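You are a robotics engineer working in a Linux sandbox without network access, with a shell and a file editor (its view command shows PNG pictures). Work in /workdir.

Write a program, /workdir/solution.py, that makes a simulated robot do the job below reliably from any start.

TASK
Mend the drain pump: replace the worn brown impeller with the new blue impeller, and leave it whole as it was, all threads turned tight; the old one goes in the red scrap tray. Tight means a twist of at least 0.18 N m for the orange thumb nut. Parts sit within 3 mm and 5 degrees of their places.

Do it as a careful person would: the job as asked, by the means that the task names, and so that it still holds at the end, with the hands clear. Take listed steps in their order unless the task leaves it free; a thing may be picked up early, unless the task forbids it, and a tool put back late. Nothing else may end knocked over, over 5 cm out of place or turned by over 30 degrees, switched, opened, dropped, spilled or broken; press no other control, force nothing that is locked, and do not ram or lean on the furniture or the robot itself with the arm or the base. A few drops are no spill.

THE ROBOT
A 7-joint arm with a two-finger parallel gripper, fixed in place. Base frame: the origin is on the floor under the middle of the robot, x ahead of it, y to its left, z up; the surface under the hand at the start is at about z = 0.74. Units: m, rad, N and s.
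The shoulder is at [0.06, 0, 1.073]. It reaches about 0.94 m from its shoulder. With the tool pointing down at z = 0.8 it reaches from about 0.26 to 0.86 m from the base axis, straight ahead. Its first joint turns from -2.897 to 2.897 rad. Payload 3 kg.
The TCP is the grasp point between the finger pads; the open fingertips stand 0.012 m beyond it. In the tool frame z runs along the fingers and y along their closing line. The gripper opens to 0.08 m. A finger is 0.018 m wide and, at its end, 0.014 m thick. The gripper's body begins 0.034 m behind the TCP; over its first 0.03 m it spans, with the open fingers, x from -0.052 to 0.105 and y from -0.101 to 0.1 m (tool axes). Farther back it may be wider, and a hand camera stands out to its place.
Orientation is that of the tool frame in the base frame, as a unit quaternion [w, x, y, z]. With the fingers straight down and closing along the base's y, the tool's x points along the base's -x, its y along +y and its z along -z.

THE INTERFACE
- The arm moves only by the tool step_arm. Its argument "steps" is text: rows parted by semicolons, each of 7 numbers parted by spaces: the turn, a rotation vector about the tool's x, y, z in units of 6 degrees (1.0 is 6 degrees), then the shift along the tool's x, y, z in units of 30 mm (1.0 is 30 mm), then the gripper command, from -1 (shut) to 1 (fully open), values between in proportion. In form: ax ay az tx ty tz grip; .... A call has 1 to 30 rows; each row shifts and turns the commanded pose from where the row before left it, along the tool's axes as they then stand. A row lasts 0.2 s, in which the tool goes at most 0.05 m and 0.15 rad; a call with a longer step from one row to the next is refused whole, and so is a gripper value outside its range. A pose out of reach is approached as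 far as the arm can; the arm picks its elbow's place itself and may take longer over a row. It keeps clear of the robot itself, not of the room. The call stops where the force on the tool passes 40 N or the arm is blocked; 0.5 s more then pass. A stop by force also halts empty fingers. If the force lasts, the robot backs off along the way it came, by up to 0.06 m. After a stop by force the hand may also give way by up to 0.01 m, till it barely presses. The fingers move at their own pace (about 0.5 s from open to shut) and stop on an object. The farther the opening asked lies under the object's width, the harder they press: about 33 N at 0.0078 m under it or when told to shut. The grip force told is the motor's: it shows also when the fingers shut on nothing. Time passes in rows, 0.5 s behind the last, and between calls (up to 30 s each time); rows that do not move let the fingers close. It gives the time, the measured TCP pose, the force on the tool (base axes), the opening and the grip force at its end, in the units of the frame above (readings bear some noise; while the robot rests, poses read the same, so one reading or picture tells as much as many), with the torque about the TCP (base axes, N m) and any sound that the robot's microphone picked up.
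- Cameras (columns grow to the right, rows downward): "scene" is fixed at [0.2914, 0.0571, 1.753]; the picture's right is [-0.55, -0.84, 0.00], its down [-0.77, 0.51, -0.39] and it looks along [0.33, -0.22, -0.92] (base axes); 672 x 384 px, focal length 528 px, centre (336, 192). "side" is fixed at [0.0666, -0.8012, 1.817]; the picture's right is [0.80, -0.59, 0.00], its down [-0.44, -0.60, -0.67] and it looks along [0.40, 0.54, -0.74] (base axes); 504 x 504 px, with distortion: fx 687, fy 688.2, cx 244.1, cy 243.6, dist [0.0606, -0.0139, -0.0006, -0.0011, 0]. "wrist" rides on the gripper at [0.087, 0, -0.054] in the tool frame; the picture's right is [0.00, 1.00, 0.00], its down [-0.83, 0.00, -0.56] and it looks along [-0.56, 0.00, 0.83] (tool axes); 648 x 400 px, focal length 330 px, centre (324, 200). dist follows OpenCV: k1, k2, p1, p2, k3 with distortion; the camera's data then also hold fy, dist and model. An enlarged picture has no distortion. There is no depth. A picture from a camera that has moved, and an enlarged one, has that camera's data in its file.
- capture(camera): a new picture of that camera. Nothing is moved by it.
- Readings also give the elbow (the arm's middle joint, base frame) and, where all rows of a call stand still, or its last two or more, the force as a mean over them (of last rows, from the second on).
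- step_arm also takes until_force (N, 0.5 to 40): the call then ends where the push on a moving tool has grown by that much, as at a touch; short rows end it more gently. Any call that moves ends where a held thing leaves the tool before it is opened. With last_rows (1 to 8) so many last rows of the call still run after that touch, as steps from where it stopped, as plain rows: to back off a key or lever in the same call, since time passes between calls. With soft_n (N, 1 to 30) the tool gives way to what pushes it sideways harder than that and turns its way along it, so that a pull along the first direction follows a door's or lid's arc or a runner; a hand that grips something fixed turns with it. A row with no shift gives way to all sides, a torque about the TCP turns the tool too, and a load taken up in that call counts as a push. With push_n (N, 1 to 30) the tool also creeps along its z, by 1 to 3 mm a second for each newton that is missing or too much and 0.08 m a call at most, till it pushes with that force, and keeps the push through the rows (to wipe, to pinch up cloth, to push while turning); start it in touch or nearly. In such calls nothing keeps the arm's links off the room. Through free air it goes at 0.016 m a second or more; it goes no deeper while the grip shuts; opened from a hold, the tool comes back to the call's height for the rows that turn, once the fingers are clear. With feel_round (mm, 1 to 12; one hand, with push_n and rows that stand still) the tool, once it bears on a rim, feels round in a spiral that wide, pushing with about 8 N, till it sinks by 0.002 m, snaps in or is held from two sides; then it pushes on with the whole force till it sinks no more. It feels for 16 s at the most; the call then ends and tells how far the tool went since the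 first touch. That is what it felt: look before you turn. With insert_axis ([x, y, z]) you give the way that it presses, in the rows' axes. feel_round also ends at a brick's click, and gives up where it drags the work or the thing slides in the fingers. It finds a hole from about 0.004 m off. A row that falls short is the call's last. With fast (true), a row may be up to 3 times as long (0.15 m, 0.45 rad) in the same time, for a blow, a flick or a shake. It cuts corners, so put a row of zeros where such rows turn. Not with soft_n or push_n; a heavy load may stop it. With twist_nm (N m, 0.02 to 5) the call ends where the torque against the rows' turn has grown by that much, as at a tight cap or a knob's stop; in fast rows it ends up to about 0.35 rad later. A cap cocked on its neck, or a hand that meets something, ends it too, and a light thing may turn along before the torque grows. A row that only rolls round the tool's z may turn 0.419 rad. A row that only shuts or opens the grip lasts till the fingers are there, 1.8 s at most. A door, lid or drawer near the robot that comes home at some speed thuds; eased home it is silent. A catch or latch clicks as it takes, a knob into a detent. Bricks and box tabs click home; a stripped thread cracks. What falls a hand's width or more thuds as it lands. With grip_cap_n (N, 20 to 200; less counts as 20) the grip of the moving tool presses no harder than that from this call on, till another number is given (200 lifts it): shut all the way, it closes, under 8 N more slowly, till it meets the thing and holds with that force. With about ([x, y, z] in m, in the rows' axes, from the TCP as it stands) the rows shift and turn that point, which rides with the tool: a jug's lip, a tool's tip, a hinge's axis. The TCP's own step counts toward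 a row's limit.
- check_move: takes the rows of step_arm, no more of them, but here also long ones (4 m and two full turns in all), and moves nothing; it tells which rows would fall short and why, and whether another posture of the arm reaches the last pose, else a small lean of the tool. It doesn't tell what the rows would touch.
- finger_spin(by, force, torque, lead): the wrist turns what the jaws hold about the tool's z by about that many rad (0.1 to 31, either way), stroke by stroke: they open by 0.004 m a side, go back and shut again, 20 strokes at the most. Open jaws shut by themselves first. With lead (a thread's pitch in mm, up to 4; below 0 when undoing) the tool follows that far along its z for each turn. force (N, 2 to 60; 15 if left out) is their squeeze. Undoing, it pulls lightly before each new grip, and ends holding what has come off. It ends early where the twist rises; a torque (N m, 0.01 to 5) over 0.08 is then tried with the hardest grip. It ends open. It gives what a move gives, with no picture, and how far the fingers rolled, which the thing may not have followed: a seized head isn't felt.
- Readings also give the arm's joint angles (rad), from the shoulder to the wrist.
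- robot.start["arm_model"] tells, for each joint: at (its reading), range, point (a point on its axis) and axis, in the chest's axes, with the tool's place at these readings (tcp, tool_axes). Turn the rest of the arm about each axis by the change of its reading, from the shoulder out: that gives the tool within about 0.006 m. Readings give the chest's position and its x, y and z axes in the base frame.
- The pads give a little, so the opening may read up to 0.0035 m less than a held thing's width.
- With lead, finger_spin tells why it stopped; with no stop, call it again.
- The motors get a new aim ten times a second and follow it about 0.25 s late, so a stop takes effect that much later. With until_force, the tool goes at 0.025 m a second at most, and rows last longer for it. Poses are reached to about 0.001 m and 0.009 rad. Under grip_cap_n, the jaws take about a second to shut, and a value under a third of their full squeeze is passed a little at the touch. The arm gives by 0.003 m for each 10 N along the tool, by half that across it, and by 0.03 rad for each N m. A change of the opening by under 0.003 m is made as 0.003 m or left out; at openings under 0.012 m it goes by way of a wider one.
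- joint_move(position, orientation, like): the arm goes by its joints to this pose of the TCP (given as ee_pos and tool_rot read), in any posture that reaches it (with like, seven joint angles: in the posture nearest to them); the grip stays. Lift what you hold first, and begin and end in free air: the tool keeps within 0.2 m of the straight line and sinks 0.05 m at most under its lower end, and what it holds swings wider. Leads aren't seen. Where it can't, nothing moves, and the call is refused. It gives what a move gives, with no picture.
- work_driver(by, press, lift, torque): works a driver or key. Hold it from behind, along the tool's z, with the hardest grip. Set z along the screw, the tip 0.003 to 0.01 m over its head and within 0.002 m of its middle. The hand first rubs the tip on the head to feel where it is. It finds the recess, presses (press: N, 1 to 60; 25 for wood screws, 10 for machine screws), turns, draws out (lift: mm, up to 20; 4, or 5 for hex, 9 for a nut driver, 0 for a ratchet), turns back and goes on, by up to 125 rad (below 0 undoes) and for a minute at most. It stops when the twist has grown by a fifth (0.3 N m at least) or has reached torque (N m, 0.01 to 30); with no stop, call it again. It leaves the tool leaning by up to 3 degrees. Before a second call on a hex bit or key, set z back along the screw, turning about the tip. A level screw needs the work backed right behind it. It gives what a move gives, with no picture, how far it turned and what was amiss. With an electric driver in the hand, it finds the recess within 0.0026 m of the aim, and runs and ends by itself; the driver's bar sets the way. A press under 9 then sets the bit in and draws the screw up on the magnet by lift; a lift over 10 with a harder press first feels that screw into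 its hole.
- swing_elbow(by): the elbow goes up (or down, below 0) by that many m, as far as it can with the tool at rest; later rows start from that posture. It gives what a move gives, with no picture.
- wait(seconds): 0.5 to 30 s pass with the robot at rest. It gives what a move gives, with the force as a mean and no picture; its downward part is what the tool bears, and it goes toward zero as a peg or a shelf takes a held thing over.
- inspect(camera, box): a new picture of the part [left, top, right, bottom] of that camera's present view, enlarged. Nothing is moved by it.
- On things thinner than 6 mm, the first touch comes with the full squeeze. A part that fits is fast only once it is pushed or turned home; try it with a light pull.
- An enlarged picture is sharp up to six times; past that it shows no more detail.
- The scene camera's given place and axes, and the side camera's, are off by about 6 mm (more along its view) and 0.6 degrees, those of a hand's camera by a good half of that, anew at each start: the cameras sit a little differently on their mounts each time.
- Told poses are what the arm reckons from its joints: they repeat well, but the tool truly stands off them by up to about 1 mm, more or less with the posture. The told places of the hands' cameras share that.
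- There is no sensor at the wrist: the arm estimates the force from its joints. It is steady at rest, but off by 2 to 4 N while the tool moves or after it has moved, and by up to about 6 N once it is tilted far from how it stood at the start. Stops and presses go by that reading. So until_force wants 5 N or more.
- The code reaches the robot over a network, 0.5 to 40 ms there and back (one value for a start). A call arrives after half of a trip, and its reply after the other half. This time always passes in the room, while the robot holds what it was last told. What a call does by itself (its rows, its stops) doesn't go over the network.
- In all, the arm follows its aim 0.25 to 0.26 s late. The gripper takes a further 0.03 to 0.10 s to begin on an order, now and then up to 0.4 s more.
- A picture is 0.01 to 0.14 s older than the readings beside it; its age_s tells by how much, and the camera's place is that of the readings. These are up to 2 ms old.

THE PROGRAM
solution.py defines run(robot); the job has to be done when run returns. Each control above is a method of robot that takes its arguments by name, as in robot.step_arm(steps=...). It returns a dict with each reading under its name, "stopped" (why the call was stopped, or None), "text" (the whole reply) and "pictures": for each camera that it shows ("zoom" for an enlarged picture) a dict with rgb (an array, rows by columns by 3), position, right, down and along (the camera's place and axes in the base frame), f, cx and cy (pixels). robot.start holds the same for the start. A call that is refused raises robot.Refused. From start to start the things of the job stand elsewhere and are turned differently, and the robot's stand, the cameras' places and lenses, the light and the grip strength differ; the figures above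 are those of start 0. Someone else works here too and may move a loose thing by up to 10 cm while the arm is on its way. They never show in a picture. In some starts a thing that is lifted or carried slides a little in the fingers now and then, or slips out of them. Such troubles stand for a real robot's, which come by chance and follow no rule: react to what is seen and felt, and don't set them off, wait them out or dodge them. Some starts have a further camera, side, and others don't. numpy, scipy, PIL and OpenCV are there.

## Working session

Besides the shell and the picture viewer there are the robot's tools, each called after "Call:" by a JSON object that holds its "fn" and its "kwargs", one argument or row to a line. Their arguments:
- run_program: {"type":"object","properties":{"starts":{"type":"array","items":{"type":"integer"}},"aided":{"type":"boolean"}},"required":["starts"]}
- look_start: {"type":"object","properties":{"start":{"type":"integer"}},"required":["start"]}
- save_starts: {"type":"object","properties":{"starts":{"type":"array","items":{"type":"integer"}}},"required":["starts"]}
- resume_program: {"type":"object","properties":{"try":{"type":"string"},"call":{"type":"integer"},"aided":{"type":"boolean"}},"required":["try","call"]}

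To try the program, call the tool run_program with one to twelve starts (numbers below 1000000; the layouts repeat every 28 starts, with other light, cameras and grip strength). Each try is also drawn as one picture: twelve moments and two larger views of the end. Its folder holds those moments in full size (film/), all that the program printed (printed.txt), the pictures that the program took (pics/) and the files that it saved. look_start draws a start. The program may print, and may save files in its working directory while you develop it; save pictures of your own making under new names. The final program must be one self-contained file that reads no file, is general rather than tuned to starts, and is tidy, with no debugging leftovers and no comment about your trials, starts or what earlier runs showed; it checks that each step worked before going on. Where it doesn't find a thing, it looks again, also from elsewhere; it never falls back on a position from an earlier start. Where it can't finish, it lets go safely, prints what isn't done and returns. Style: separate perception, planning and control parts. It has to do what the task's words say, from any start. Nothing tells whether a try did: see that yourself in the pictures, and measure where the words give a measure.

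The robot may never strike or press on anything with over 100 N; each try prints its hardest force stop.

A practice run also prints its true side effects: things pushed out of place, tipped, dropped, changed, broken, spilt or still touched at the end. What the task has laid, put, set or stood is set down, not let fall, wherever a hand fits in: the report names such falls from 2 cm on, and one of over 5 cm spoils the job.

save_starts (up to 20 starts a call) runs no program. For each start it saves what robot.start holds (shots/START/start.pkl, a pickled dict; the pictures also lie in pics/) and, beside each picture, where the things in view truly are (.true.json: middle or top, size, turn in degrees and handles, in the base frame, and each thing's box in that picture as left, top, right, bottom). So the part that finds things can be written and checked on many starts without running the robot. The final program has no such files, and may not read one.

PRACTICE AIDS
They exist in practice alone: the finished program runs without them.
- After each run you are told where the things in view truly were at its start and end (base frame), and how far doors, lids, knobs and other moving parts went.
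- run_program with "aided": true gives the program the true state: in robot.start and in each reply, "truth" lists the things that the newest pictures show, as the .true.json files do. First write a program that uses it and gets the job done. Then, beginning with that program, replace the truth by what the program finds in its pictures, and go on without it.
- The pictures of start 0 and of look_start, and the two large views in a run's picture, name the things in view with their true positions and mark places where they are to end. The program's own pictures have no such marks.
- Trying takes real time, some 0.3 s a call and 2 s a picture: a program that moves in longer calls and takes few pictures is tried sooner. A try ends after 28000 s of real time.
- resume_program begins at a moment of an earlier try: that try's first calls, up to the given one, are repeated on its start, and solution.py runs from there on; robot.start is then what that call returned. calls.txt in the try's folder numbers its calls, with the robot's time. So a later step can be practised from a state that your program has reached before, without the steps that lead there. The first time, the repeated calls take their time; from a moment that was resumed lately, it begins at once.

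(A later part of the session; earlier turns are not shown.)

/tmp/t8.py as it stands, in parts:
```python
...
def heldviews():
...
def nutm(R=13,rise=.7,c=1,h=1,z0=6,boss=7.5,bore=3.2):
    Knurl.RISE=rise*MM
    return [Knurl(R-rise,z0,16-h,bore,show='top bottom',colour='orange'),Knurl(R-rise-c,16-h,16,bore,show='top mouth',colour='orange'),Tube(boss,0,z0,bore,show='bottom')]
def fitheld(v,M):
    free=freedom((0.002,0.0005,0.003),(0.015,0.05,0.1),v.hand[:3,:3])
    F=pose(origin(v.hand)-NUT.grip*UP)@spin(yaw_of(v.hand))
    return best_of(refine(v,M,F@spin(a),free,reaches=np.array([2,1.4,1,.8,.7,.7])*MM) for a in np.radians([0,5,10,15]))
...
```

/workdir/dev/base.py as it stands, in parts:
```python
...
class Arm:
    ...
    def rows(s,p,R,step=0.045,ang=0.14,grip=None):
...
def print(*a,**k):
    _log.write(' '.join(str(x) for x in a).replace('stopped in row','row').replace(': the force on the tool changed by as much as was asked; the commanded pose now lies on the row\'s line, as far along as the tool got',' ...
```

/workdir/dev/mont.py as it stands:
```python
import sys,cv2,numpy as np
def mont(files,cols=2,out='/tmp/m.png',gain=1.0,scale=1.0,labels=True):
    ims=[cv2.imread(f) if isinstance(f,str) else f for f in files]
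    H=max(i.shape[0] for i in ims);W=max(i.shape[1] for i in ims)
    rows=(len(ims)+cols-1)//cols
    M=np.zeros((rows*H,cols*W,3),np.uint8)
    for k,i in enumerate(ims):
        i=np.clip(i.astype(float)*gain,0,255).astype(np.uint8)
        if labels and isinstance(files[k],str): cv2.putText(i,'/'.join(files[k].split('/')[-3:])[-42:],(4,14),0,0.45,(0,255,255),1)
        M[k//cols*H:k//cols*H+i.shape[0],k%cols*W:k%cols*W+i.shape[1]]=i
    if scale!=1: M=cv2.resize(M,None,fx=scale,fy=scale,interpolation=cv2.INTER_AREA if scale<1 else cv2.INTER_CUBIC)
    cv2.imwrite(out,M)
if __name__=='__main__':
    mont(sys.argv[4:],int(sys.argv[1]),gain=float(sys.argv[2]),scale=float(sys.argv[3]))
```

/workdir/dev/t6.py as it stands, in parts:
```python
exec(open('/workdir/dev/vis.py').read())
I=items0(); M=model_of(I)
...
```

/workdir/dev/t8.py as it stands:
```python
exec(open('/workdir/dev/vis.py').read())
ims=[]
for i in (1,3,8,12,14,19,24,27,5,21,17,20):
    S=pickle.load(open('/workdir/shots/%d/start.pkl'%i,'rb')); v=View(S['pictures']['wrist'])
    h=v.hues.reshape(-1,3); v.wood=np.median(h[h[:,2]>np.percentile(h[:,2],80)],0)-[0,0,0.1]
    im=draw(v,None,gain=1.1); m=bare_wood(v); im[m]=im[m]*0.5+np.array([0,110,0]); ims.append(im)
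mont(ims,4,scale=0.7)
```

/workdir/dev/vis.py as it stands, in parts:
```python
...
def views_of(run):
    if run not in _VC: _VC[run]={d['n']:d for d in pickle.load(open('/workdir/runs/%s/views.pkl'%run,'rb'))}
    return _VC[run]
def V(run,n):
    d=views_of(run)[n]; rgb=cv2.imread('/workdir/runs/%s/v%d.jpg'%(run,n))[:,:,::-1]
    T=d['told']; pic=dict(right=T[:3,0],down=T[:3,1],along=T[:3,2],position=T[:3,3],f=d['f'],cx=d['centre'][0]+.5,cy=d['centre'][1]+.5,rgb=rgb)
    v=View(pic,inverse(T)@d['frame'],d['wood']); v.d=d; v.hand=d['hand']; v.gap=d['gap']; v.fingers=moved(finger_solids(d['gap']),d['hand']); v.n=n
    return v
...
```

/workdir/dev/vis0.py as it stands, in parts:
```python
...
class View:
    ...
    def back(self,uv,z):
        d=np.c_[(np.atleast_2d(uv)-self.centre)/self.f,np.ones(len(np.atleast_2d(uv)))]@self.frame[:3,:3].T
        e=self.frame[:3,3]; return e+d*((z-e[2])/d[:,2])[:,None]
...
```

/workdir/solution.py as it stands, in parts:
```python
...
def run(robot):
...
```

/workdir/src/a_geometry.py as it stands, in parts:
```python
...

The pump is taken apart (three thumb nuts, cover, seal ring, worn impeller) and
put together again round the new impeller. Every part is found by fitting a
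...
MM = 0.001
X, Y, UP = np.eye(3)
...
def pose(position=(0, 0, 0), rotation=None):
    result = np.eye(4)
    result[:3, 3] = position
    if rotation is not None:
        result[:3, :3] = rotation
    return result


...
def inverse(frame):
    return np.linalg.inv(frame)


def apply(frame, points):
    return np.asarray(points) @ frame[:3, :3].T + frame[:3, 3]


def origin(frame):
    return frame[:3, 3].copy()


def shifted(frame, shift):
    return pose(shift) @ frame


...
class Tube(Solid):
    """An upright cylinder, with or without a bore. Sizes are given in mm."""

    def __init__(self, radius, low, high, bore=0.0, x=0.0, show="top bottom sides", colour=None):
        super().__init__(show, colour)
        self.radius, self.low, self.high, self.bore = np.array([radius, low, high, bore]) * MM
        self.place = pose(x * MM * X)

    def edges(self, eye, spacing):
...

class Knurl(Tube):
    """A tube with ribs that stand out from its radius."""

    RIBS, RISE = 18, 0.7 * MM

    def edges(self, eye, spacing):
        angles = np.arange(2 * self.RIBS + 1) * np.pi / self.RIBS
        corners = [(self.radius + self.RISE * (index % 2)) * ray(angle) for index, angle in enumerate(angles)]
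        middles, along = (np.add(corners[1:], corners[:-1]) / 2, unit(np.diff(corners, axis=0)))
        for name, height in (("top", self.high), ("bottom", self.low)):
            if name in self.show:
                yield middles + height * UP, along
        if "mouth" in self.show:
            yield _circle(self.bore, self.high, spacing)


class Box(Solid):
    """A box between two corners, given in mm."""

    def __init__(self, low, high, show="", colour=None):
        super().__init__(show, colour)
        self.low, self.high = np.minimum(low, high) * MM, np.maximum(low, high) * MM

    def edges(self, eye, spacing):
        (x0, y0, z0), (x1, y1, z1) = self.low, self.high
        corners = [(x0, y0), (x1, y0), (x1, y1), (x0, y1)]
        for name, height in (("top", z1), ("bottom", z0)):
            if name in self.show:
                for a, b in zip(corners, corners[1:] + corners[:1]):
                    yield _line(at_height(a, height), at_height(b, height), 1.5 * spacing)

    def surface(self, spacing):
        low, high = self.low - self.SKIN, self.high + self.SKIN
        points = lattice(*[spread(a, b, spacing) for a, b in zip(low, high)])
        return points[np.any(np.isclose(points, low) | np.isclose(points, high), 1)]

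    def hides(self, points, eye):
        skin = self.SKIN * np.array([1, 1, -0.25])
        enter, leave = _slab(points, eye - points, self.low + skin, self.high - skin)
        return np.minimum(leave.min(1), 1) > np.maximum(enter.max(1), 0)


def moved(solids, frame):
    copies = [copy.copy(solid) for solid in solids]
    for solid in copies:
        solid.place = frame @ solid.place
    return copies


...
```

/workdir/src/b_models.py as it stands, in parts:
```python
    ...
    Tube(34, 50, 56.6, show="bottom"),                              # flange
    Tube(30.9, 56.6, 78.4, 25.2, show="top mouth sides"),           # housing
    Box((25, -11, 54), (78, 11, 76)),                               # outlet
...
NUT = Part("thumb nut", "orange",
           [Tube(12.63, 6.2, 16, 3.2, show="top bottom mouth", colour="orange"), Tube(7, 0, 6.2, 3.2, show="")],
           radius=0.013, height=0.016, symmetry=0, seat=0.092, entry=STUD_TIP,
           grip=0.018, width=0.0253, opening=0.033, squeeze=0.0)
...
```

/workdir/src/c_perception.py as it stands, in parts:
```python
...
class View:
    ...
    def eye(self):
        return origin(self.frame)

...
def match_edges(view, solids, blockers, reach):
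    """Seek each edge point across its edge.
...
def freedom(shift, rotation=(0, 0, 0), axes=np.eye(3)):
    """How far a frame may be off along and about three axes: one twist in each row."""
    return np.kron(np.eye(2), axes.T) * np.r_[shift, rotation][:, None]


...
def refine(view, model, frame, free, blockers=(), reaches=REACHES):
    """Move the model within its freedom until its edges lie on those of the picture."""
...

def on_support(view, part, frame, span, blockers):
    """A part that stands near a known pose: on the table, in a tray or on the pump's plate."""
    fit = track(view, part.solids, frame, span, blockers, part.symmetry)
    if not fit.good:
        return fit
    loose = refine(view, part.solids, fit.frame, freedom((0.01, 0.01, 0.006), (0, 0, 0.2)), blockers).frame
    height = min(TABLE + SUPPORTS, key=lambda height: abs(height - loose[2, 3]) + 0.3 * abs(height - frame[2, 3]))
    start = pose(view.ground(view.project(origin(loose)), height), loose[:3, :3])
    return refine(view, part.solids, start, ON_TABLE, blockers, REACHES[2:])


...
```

View /tmp/m.png

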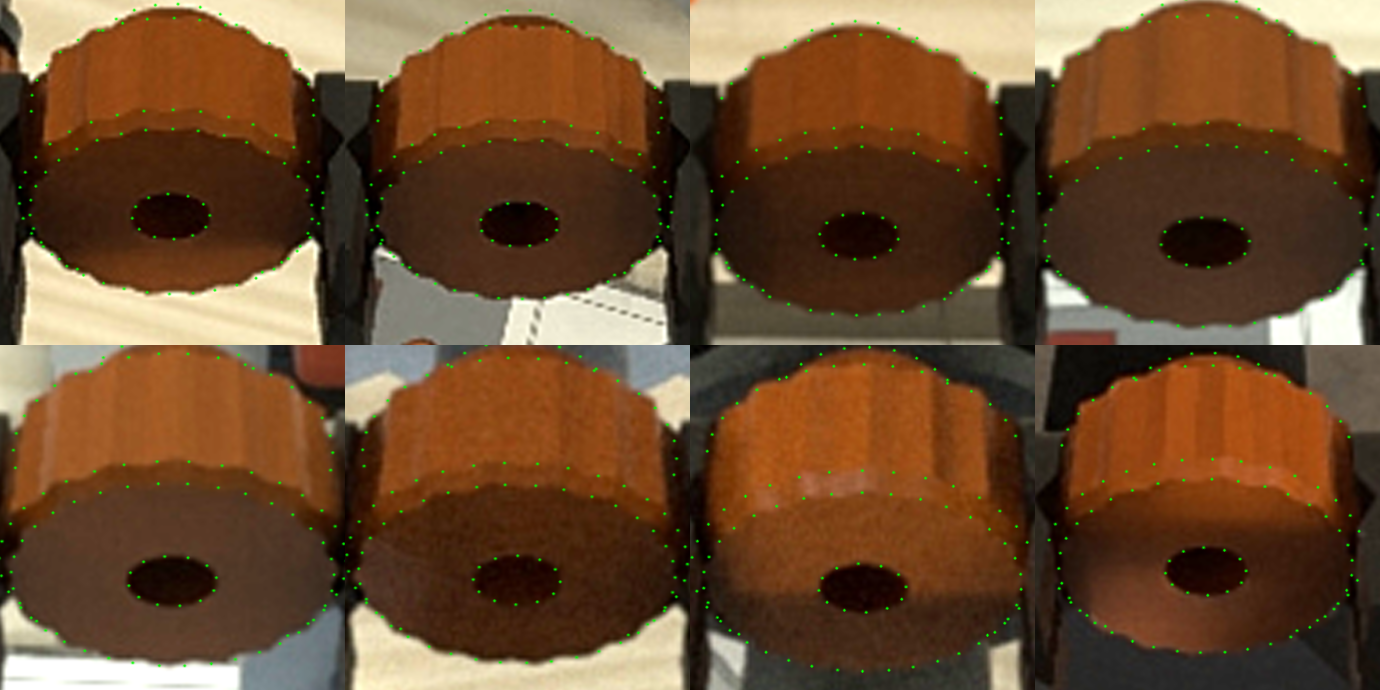

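```bash
cd /workdir && cat > /tmp/t9.py <<'EOF'
__name__='x'
exec(open('/tmp/t8.py').read())
H=heldviews()
d=dict(R=13,rise=.7,c=1,h=1,z0=6,boss=7.5,bore=3.2); keys=['rise','c','h','z0','boss','bore']
S=H[::3]; Fs=[fitheld(v,nutm(**d)) for v in S]
S,Fs=zip(*[(v,f.frame) for v,f in zip(S,Fs) if f.edges>0.9]); Fs=list(Fs)
def pts(d,v,F):
    M=moved(nutm(**d),F); return np.concatenate([apply(s.place,p) for s in M for p,_ in s.edges(apply(inverse(s.place),v.eye),1.5*MM)])
for it in range(5):
    Hs=np.zeros((6,6)); g=np.zeros(6)
    for i,v in enumerate(S):
        free=freedom((0.002,0.0005,0.003),(0.015,0.05,0.1),v.hand[:3,:3])
        Fs[i]=F=refine(v,nutm(**d),Fs[i],free,reaches=[.7*MM]*2).frame
        P,W,m,c=match_edges(v,moved(nutm(**d),F),[],0.7*MM)
        A=pts(d,v,F); idx=np.argmin(np.linalg.norm(P[:,None]-A[None],axis=2),1)
        J=[]
        for k in keys:
            B=pts({**d,k:d[k]+1e-4},v,F); J.append(np.sum((B-A)[idx]*W,1)/1e-4/MM if len(B)==len(A) else 0*m)
        J=np.array(J).T; Jp=np.c_[W,np.cross(P-origin(F),W)]@free.T/MM; r=m/MM; w=c/(1+(r/.25)**2)
        Q=np.linalg.inv(Jp.T@(Jp*w[:,None])+0.05*np.eye(6)); X_=J.T@(Jp*w[:,None])
        Hs+=J.T@(J*w[:,None])-X_@Q@X_.T; g+=J.T@(w*r)-X_@Q@(Jp.T@(w*r))
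    x=np.linalg.solve(Hs+np.eye(6),g)
    for k,e in zip(keys,x): d[k]=round(d[k]+e,3)
    print({k:float(v) for k,v in d.items()})
M=nutm(**d); last=None
for v in H:
    f=fitheld(v,M); G=inverse(v.hand)@f.frame
    if v.run in ('012_start2','012_start18','012_start19','012_start23'): print(v.run[4:],v.n,apply(G,NUT.grip*UP)*1000,np.round(np.degrees(G[:2,2]),1),'%.2f'%f.edges,end=' | ' if last is None or (last:=None) else '\n')
EOF
python3 /tmp/t9.py | cut -c1-900 | head -8 > /tmp/o.txt; python3 /tmp/t9.py | tr '|' '\n' | awk '{printf "%s%s",$0,(NR>5&&NR%2?" |":"\n")}'
```

```text
{'R': 13.0, 'rise': 0.275, 'c': 1.032, 'h': 0.991, 'z0': 5.852, 'boss': 7.488, 'bore': 3.255}
{'R': 13.0, 'rise': 0.122, 'c': 1.061, 'h': 1.002, 'z0': 5.861, 'boss': 7.374, 'bore': 3.266}
{'R': 13.0, 'rise': 0.091, 'c': 1.077, 'h': 1.001, 'z0': 5.882, 'boss': 7.316, 'bore': 3.267}
{'R': 13.0, 'rise': 0.081, 'c': 1.085, 'h': 1.002, 'z0': 5.89, 'boss': 7.305, 'bore': 3.268}
{'R': 13.0, 'rise': 0.081, 'c': 1.086, 'h': 1.001, 'z0': 5.894, 'boss': 7.302, 'bore': 3.267}
start18 87 [-0.03  0.22 -0.11] [-0.2 -0.3] 0.98 
 start18 90 [-0.06 -0.08  0.41] [-0.1  0.2] 1.00  | start18 186 [-0.75  0.03  0.85] [-0.6 -0. ] 0.99 
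 start18 189 [-0.8   0.16  0.93] [-0.2  0.2] 0.99  | start18 241 [-0.82 -0.13  0.08] [ 0.1 -0.1] 0.99 
 start18 244 [-0.65  0.02 -0.24] [-0.4 -0. ] 0.97  | start18 597 [-0.65 -0.01 -0.26] [-0.  0.] 0.96 
 start18 600 [-0.68  0.32 -0.51] [-0.1 -0. ] 0.99  | start18 601 [-0.69  0.23 -0.43] [-0.1 -0.1] 0.96 
 start18 604 [-0.42 -0.11 -0.37] [ 0. -0.] 0.97  | start18 627 [-0.12 -0.13  1.56] [0.4 0.2] 0.98 
 start18 658 [-1.58 -0.2  -0.78] [-0.9 -0.2] 0.99  | start18 661 [-1.78  0.01 -1.1 ] [-1.  -0.1] 0.98 
 start18 662 [-1.87  0.03 -1.04] [-0.8  0. ] 0.96  | start18 682 [-0.24  0.06 -0.03] [-0.4 -0.2] 0.97 
 start18 685 [ 0.13 -0.04  0.19] [-0.3  0.1] 0.98  | start18 692 [ 0.29  0.02 -0.33] [-0.2 -0.2] 0.97 
 start18 698 [ 0.39 -0.11 -0.23] [-0.4 -0.3] 0.98  | start18 709 [ 0.03 -0.22 -0.04] [-0.4 -0.1] 0.97 
 start18 712 [-0.21  0.27  0.02] [-0.4  0.2] 0.98  | start18 719 [ 0.08 -0.23  0.07] [-0.2 -0.3] 0.96 
 start18 726 [ 0.4   0.01 -0.26] [-0.4 -0.1] 0.99  | start18 848 [-1.17  0.03 -0.22] [-0.5  0.2] 0.98 
 start18 851 [-0.96 -0.11 -0.21] [-0.6 -0.1] 1.00  | start18 857 [-0.85  0.18 -0.27] [0.  0.2] 0.99 
 start18 864 [-0.33  0.12 -1.08] [-0.1 -0.3] 0.99  | start18 941 [-0.15  0.01 -0.02] [-0.2 -0. ] 1.00 
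 start18 944 [-0.27 -0.19 -0.51] [-0.4 -0.3] 0.99  | start18 951 [ 0.18 -0.03 -0.51] [-0.4 -0.1] 0.99 
 start18 958 [ 0.28 -0.1  -0.52] [-0.3 -0.4] 0.99  | start19 81 [1.46 0.15 1.84] [ 0.4 -0.7] 1.00 
 start19 84 [ 1.77 -0.01  1.62] [ 0.3 -0.5] 1.00  | start19 133 [-0.75 -0.23  0.47] [-0.4 -0.2] 0.99 
 start19 136 [-0.35 -0.08 -0.06] [-1.2  0.3] 0.98  | start19 188 [-0.96 -0.28  0.84] [-0.6  0.1] 1.00 
 start19 191 [-0.81 -0.09  0.3 ] [-1.4  0.4] 1.00  | start2 84 [-1.15 -0.01  0.35] [-0.5  0.3] 0.97 
 start2 87 [-0.82  0.23  0.29] [-1.   0.4] 0.97  | start2 139 [-0.71 -0.08  0.12] [-0.8 -0.2] 0.99 
 start2 142 [-0.41  0.13 -0.  ] [-0.7 -0.3] 0.97  | start2 194 [-1.46  0.14  0.16] [-0.7  0.3] 1.00 
 start2 197 [-0.97  0.24 -0.44] [-1.4  0.4] 1.00  | start2 491 [-0.76  0.4   0.37] [-0.2  0.3] 0.98 
 start2 494 [-0.67  0.1   0.22] [-0.5 -0.3] 1.00  | start2 501 [-0.95  0.06  0.15] [-0.2  0.1] 0.97 
 start2 504 [-0.27  0.19 -0.05] [-0.3 -0.2] 0.98  | start2 577 [-1.02  0.45  0.21] [-0.2  0.5] 0.96 
 start2 580 [-0.57  0.29  0.32] [-0.6 -0. ] 0.97  | start2 587 [-0.76  0.35  0.16] [0.  0.4] 0.97 
 start2 594 [-0.62 -0.09 -0.04] [-0.1 -0. ] 0.96  | start2 700 [-0.29  0.36  0.6 ] [-0.3  0.2] 1.00 
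 start2 703 [0.16 0.43 0.47] [-0.4  0.2] 0.99  | start2 710 [ 0.2   0.2  -0.07] [-0.4  0.2] 0.96 
 start2 717 [0.32 0.34 0.11] [-0.2  0.2] 0.98  | start2 728 [0.8  0.31 0.76] [-1.   0.3] 0.99 
 start2 731 [0.79 0.23 0.73] [-1.2  0.1] 0.99  | start2 732 [0.83 0.23 0.71] [-1.2  0.1] 0.99 
 start2 735 [1.35 0.21 0.6 ] [-2.  -0.2] 0.97  | start2 763 [-0.9   0.17 -0.05] [-0.6  0.1] 1.00 
 start2 766 [-0.93  0.23 -0.03] [-0.7  0.3] 1.00  | start2 773 [-0.45  0.12 -0.49] [-0.6 -0. ] 0.99 
 start2 779 [-0.53  0.22 -0.46] [-0.6  0. ] 0.99  | start23 86 [-1.43  0.05 -0.23] [-0.4  0.4] 0.98 
 start23 89 [-1.28  0.22 -0.21] [-0.2  0.8] 1.00  | start23 154 [-0.9   0.32  0.23] [-0.1 -0.1] 0.97 
 start23 157 [-1.24 -0.2   0.02] [0.2 0.1] 1.00  | start23 207 [-0.42  0.12  1.01] [-0.4  0.1] 1.00 
 start23 210 [-0.25 -0.18  0.79] [-0.7 -0.1] 0.97  | 
```

```bash
cd /workdir && python3 - <<'EOF'
import re
p='src/a_geometry.py'; s=open(p).read()
a=s.index('class Knurl'); b=s.index('class Box(Solid)'); open(p,'w').write(s[:a]+s[b:])
EOF
cat > /tmp/t10.py <<'EOF'
exec(open('/workdir/dev/vis.py').read())
def nutm(R,c,h,z0,boss,bore):
    return [Tube(R,z0,16-h,bore,show='top bottom',colour='orange'),Tube(R-c,16-h,16,bore,show='top mouth',colour='orange'),Tube(boss,0,z0,bore,show='bottom')]
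G=[]
for run in sorted(glob.glob('/workdir/runs/012_*')):
    run=run.split('/')[-1]; vs=list(views_of(run).values())
    for a,b in zip(vs,vs[1:]):
        f=[f for nm,w,f in a['fits'] if nm in('on_seat','on_support') and w=='thumb nut']
        if f and 0.03<b['gap']<0.045 and np.linalg.norm(origin(b['hand'])-origin(f[0])-NUT.grip*UP)<0.003 and a['hand'][2,3]>0.9:
            G.append([[V(run,a['n']),V(run,b['n'])],pose(origin(f[0])),run])
print(len(G))
d=dict(R=12.7,c=1,h=1,z0=6,boss=7.4,bore=3.2); keys=list(d)
def pts(d,v,F):
    M=moved(nutm(**d),F); return np.concatenate([apply(s.place,p) for s in M for p,_ in s.edges(apply(inverse(s.place),v.eye),1.5*MM)])
for it,reach in enumerate([1.5,1,.7,.7,.7,.7,.7]):
    Hs=np.zeros((6,6)); g=np.zeros(6); back=[]
    for gr in G:
        F=gr[1]; rows=[]
        for v in gr[0]:
            P,W,m,c=match_edges(v,moved(nutm(**d),F),[],reach*MM)
            if not len(P): continue
            A=pts(d,v,F); idx=np.argmin(np.linalg.norm(P[:,None]-A[None],axis=2),1); J=[]
            for k in keys:
                B=pts({**d,k:d[k]+1e-4},v,F); J.append(np.sum((B-A)[idx]*W,1)/1e-4/MM if len(B)==len(A) else 0*m)
            rows.append((np.array(J).T,W,m/MM,c))
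        J,Jp,r,c=(np.concatenate(x) for x in zip(*rows)); w=c/(1+(r/(.4*reach))**2)
        Q=np.linalg.inv(Jp.T@(Jp*w[:,None])+0.01*np.eye(3)); X_=J.T@(Jp*w[:,None])
        Hs+=J.T@(J*w[:,None])-X_@Q@X_.T; g+=J.T@(w*r)-X_@Q@(Jp.T@(w*r)); back.append((Q,X_,Jp.T@(w*r)))
    x=np.linalg.solve(Hs+np.eye(6),g)*(it>0)
    for k,e in zip(keys,x): d[k]=round(d[k]+e,3)
    for gr,(Q,X_,gp) in zip(G,back): gr[1]=shifted(gr[1],Q@(gp-X_.T@x)*MM)
print({k:float(v) for k,v in d.items()})
for run in sorted({g[2] for g in G}): print(run,np.array([g[1][2,3]*1000 for g in G if g[2]==run])[:10])
EOF
python3 /tmp/t10.py
```

```text
61
{'R': 12.632, 'c': 0.894, 'h': 1.113, 'z0': 5.826, 'boss': 6.801, 'bore': 3.163}
012_start0 [832.62 831.25 832.02 739.15 739.57 739.68 739.33 739.19 739.32]
012_start1 [832.62 831.86 832.24]
012_start14 [832.43 832.62 832.19]
012_start18 [832.54 832.47 832.8  833.65 832.31 739.86 740.07 740.53 740.19 832.06]
012_start19 [832.65 832.5  832.74]
012_start2 [832.2  832.05 832.1  740.03 740.43 832.49 740.56 739.97 832.7  832.52]
012_start23 [832.27 832.28 832.69 831.95]
012_start25 [832.54 832.27 832.62]
012_start3 [832.49 832.56 832.98 832.51]
012_start5 [832.54 832.32 832.74]
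012_start8 [832.3  740.06 832.19 832.36 831.82]
012_start9 [831.09]
```

```bash
cd /workdir/runs && ls -d 00[89]* 010* | xargs; for r in 009_start0 010_start0; do echo == $r; ls $r | head -20 | xargs; tail -n 75 $r/printed.txt | cut -c1-140 | head -75; done 2>/dev/null | head -120
```

```text
008_start0 009_start0 010_start0
== 009_start0
calls.txt film film.png log.txt pics printed.txt solution.py
== 010_start0
calls.txt film film.png log.txt pics printed.txt solution.py
```

```bash
cd /workdir; cat build.sh; cat src/a_geometry.py src/b_models.py
```

```text
#!/bin/bash
cd /workdir; cat src/[a-f]_*.py > solution.py
[ "$1" = dev ] && cat dev/trace.py >> solution.py
python3 -m py_compile solution.py && wc -l solution.py
"""Replace the impeller of a drain pump.

The pump is taken apart (three thumb nuts, cover, seal ring, worn impeller) and
put together again round the new impeller. Every part is found by fitting a
model of its edges to pictures of the hand camera, both where it lies and in the
fingers, and every step is checked before the next one begins.

Sections: geometry, models, perception, planning, control, the job.
Units are m, rad, N and s; poses are 4 x 4 matrices in the base frame.
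"""
import copy
from dataclasses import dataclass
from functools import cached_property
from typing import NamedTuple

import cv2
import numpy as np
from scipy import ndimage
from scipy.spatial.transform import Rotation

MM = 0.001
X, Y, UP = np.eye(3)
TABLE = 0.74


# =============================================================================
# Geometry
# =============================================================================

def turn(rotvec):
    return Rotation.from_rotvec(rotvec).as_matrix()


def rotvec_of(matrix):
    return Rotation.from_matrix(matrix).as_rotvec()


def pose(position=(0, 0, 0), rotation=None):
    result = np.eye(4)
    result[:3, 3] = position
    if rotation is not None:
        result[:3, :3] = rotation
    return result


def spin(yaw):
    return pose(rotation=turn(yaw * UP))


def inverse(frame):
    return np.linalg.inv(frame)


def apply(frame, points):
    return np.asarray(points) @ frame[:3, :3].T + frame[:3, 3]


def origin(frame):
    return frame[:3, 3].copy()


def shifted(frame, shift):
    return pose(shift) @ frame


def turned(frame, rotvec, about):
    return pose(about, turn(rotvec)) @ pose(-about) @ frame


def at_height(point, height):
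    return np.array([point[0], point[1], height])


def ray(angle):
    return np.array([np.cos(angle), np.sin(angle), 0.0])


def bearing(vector):
    return float(np.arctan2(vector[1], vector[0]))


def tilt_of(frame):
    return float(np.arccos(np.clip(frame[2, 2], -1, 1)))


def unit(vector):
    return vector / (np.linalg.norm(vector, axis=-1, keepdims=True) + 1e-12)


def wrap(angle, period=2 * np.pi):
    return (angle + period / 2) % period - period / 2


def flat_distance(a, b):
    return float(np.hypot(a[0] - b[0], a[1] - b[1]))


def lattice(*axes):
    return np.stack(np.meshgrid(*axes, indexing="ij"), -1).reshape(-1, len(axes))


def spread(low, high, step):
    return np.linspace(low, high, int(np.ceil((high - low) / step - 1e-6)) + 1)


def hand_pose(position, yaw, lean=(0, 0, 0)):
    """Fingers down with the camera looking towards yaw, then leant by a level rotation vector."""
    return pose(position, turn(lean) @ turn(yaw * UP) @ np.diag([-1.0, 1.0, -1.0]))


def lean_of(hand):
    axis = np.cross(-UP, hand[:3, 2])
    return unit(axis) * np.arctan2(np.linalg.norm(axis), -hand[2, 2])


def yaw_of(hand):
    return bearing(turn(-lean_of(hand)) @ -hand[:3, 0])


def _slab(start, step, low, high):
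    step = np.where(np.abs(step) < 1e-12, 1e-12, step)
    a, b = (low - start) / step, (high - start) / step
    return np.minimum(a, b), np.maximum(a, b)


def _line(a, b, spacing):
    count = max(2, int(np.linalg.norm(b - a) / spacing))
    share = (np.arange(count)[:, None] + 0.5) / count
    return a + share * (b - a), np.tile(unit(b - a), (count, 1))


def _circle(radius, height, spacing):
    angle = np.linspace(0, 2 * np.pi, max(12, int(2 * np.pi * radius / spacing)), endpoint=False)
    cos, sin = np.cos(angle), np.sin(angle)
    return np.c_[radius * cos, radius * sin, height + 0 * cos], np.c_[-sin, cos, 0 * cos]


class Solid:
    """A piece of a model. 'show' names those of its edges that pictures can be matched to."""

    SKIN = 0.2 * MM     # solids are shrunk by this much so as not to hide their own edges

    def __init__(self, show, colour):
        self.place, self.show, self.colour = np.eye(4), show.split(), colour


class Tube(Solid):
    """An upright cylinder, with or without a bore. Sizes are given in mm."""

    def __init__(self, radius, low, high, bore=0.0, x=0.0, show="top bottom sides", colour=None):
        super().__init__(show, colour)
        self.radius, self.low, self.high, self.bore = np.array([radius, low, high, bore]) * MM
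        self.place = pose(x * MM * X)

    def edges(self, eye, spacing):
        for name, radius, height in (("top", self.radius, self.high), ("bottom", self.radius, self.low),
                                     ("mouth", self.bore, self.high), ("outlet", self.bore, self.low)):
            if name in self.show:
                yield _circle(radius, height, spacing)
        distance = np.hypot(*eye[:2])
        if "sides" in self.show and distance > 1.5 * self.radius:
            for sign in (-1, 1):
                foot = self.radius * ray(bearing(eye) + sign * np.arccos(self.radius / distance))
                yield _line(foot + self.low * UP, foot + self.high * UP, spacing)

    def surface(self, spacing):
        radii = spread(self.bore, self.radius, spacing)
        heights = spread(self.low - self.SKIN, self.high + self.SKIN, spacing)
        circles = [(radius, height) for radius in (radii[1:] + radii[:-1]) / 2 for height in heights[[0, -1]]]
        circles += [(self.radius, height) for height in (heights[1:] + heights[:-1]) / 2]
        return np.concatenate([_circle(radius, height, spacing)[0] for radius, height in circles])

    @staticmethod
    def _chord(points, step, radius):
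        a = np.sum(step[:, :2] ** 2, 1) + 1e-15
        b = np.sum(points[:, :2] * step[:, :2], 1)
        root = np.sqrt(np.maximum(b * b - a * (np.sum(points[:, :2] ** 2, 1) - radius ** 2), 0))
        return (-b - root) / a, (-b + root) / a

    def hides(self, points, eye):
        step = eye - points
        enter, leave = _slab(points[:, 2], step[:, 2], self.low - self.SKIN / 4, self.high + self.SKIN / 4)
        near, far = self._chord(points, step, self.radius - self.SKIN)
        enter, leave = np.maximum(np.maximum(enter, near), 0), np.minimum(np.minimum(leave, far), 1)
        blocked = leave > enter
        if self.bore:
            near, far = self._chord(points, step, self.bore + self.SKIN)
            blocked &= (near > enter) | (far < leave)
        return blocked


class Box(Solid):
    """A box between two corners, given in mm."""

    def __init__(self, low, high, show="", colour=None):
        super().__init__(show, colour)
        self.low, self.high = np.minimum(low, high) * MM, np.maximum(low, high) * MM

    def edges(self, eye, spacing):
        (x0, y0, z0), (x1, y1, z1) = self.low, self.high
        corners = [(x0, y0), (x1, y0), (x1, y1), (x0, y1)]
        for name, height in (("top", z1), ("bottom", z0)):
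            if name in self.show:
                for a, b in zip(corners, corners[1:] + corners[:1]):
                    yield _line(at_height(a, height), at_height(b, height), 1.5 * spacing)

    def surface(self, spacing):
        low, high = self.low - self.SKIN, self.high + self.SKIN
        points = lattice(*[spread(a, b, spacing) for a, b in zip(low, high)])
        return points[np.any(np.isclose(points, low) | np.isclose(points, high), 1)]

    def hides(self, points, eye):
        skin = self.SKIN * np.array([1, 1, -0.25])
        enter, leave = _slab(points, eye - points, self.low + skin, self.high - skin)
        return np.minimum(leave.min(1), 1) > np.maximum(enter.max(1), 0)


def moved(solids, frame):
    copies = [copy.copy(solid) for solid in solids]
    for solid in copies:
        solid.place = frame @ solid.place
    return copies


def around(solids, angles):
    return [solid for angle in angles for solid in moved(solids, spin(angle))]


def surface_of(solids, spacing):
    return np.concatenate([apply(solid.place, solid.surface(spacing)) for solid in solids])


def hidden_by(solids, points, eye):
    """Which points lie behind one of the solids, or on the seam where two of them join."""
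    hidden = np.zeros(len(points), bool)
    for solid in solids:
        back = inverse(solid.place)
        hidden |= solid.hides(apply(back, points), apply(back, eye))
    return hidden


# =============================================================================
# Models
# =============================================================================

STUD_ANGLES = np.radians([90, 210, 330])
STUD_CIRCLE = 52 * MM
STUD_TIP = 101 * MM
PUMP_TOP = 125 * MM
TRAY_FLOOR = 4 * MM
SUPPORTS = np.array([0, TRAY_FLOOR, 8 * MM])     # heights of the table, a tray's floor and the base plate
TRAY_INSIDE = np.array([128, 108]) * MM

PUMP_BODY = [
    Box((-80, -65, 0), (80, 65, 8), "top"),                         # base plate
    Box((-17.4, -55.4, 10), (17.4, -30, 39), "top"),                # coil
    Box((-14, -52, 38), (14, -36, 39), colour="red"),
    Box((-24, -29, 8), (24, 24, 38)),                               # motor
    Tube(34, 50, 56.6, show="bottom"),                              # flange
    Tube(30.9, 56.6, 78.4, 25.2, show="top mouth sides"),           # housing
    Box((25, -11, 54), (78, 11, 76)),                               # outlet
] + around([
    Tube(4.9, 8, 50, x=52, show="sides"),                           # leg
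    Tube(7.5, 50, 87, x=52),                                        # post
    Tube(2.7, 87, 101, x=52, show="top sides"),                     # stud
    Box((28, -2, 52), (46, 2, 72)),                                 # web
], STUD_ANGLES)

TRAY_WALLS = around([Box((66, -60, -4), (70, 60, 24)), Box((-70, 56, -4), (70, 60, 24))], [0, np.pi])


@dataclass(frozen=True, eq=False)
class Part:
    """A kind of loose part. Its frame is at the middle of its foot, with z along its axis."""
    name: str
    colour: str
    solids: list
    radius: float
    height: float
    symmetry: int       # it looks the same so many times in a turn; 0 if it is round
    seat: float         # height of its foot above the table when it is fitted
    entry: float        # height at which its foot meets the pump when it is lowered
    grip: float         # height of the TCP above its foot
    width: float        # where it is gripped
    opening: float      # of the jaws round it
    squeeze: float      # opening asked for to hold it


def impeller(name, colour):
    solids = [Tube(22, 0, 2.5, show="top bottom", colour=colour),
              Tube(7, 2.5, 33.7, show="top sides", colour=colour)]
    solids += around([Box((6, -1.25, 2.5), (21.5, 1.25, 12.3), "top")], np.arange(4) * np.pi / 2)
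    return Part(name, colour, solids, radius=0.022, height=0.034, symmetry=4, seat=0.0575, entry=0.079,
                grip=0.0355, width=0.014, opening=0.026, squeeze=0.0)


WORN = impeller("worn impeller", "brown")
SPARE = impeller("new impeller", "blue")
RING = Part("seal ring", "black",
            [Tube(28.8, 6, 15, 14.9, show="top bottom sides mouth", colour="black"),
             Tube(24.3, 0, 6, 14.9, show="outlet")],
            radius=0.029, height=0.015, symmetry=0, seat=0.072, entry=0.079,
            grip=0.0205, width=0.0576, opening=0.070, squeeze=0.053)
COVER = Part("cover", "grey",
             [Tube(33, 0, 5, 10.25, show="top bottom", colour="grey"),
              Tube(14, 5, 38, 10.25, show="top sides mouth", colour="grey")]
             + around([Tube(10.5, 0, 5, 3.7, x=52, show="top bottom mouth outlet", colour="grey"),
                       Box((30, -8, 0), (46, 8, 5), "top")], STUD_ANGLES),
             radius=0.063, height=0.038, symmetry=3, seat=0.087, entry=STUD_TIP,
             grip=0.026, width=0.028, opening=0.045, squeeze=0.0)
NUT = Part("thumb nut", "orange",
           [Tube(12.63, 6.2, 16, 3.2, show="top bottom mouth", colour="orange"), Tube(7, 0, 6.2, 3.2, show="")],
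           radius=0.013, height=0.016, symmetry=0, seat=0.092, entry=STUD_TIP,
           grip=0.018, width=0.0253, opening=0.033, squeeze=0.0)

THREAD_PITCH = 1 * MM
THREAD_LENGTH = 6 * MM      # a nut that is off its thread stands so high on the stud's plain end


def finger_solids(gap):
    """The fingers in the tool frame."""
    inner = gap / 2 / MM
    return [solid for side in (-1, 1) for solid in (
        Box((-9.5, side * (inner + 0.5), -12), (9.5, side * (inner + 16), 12)),
        Box((-11, side * (inner + 3), -34), (11, side * (inner + 28), -6)))]


PALM = [Box((-52, -101, -64), (52, 101, -34)), Box((52, -30, -84), (107, 30, -34))]


@dataclass(eq=False)
class Item:
    """One loose part and what is known of it."""
    part: Part
    seat: np.ndarray            # its place in the pump's frame
    fitted: bool = True
    frame: np.ndarray = None    # where it was last seen
    grip: np.ndarray = None     # its place in the tool frame while it is held

    def solids(self, frame=None):
        return moved(self.part.solids, self.frame if frame is None else frame)


def new_item(part, stud_angle=None, fitted=True):
    offset = 0 * X if stud_angle is None else STUD_CIRCLE * ray(stud_angle)
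    return Item(part, pose(offset + part.seat * UP), fitted)
```

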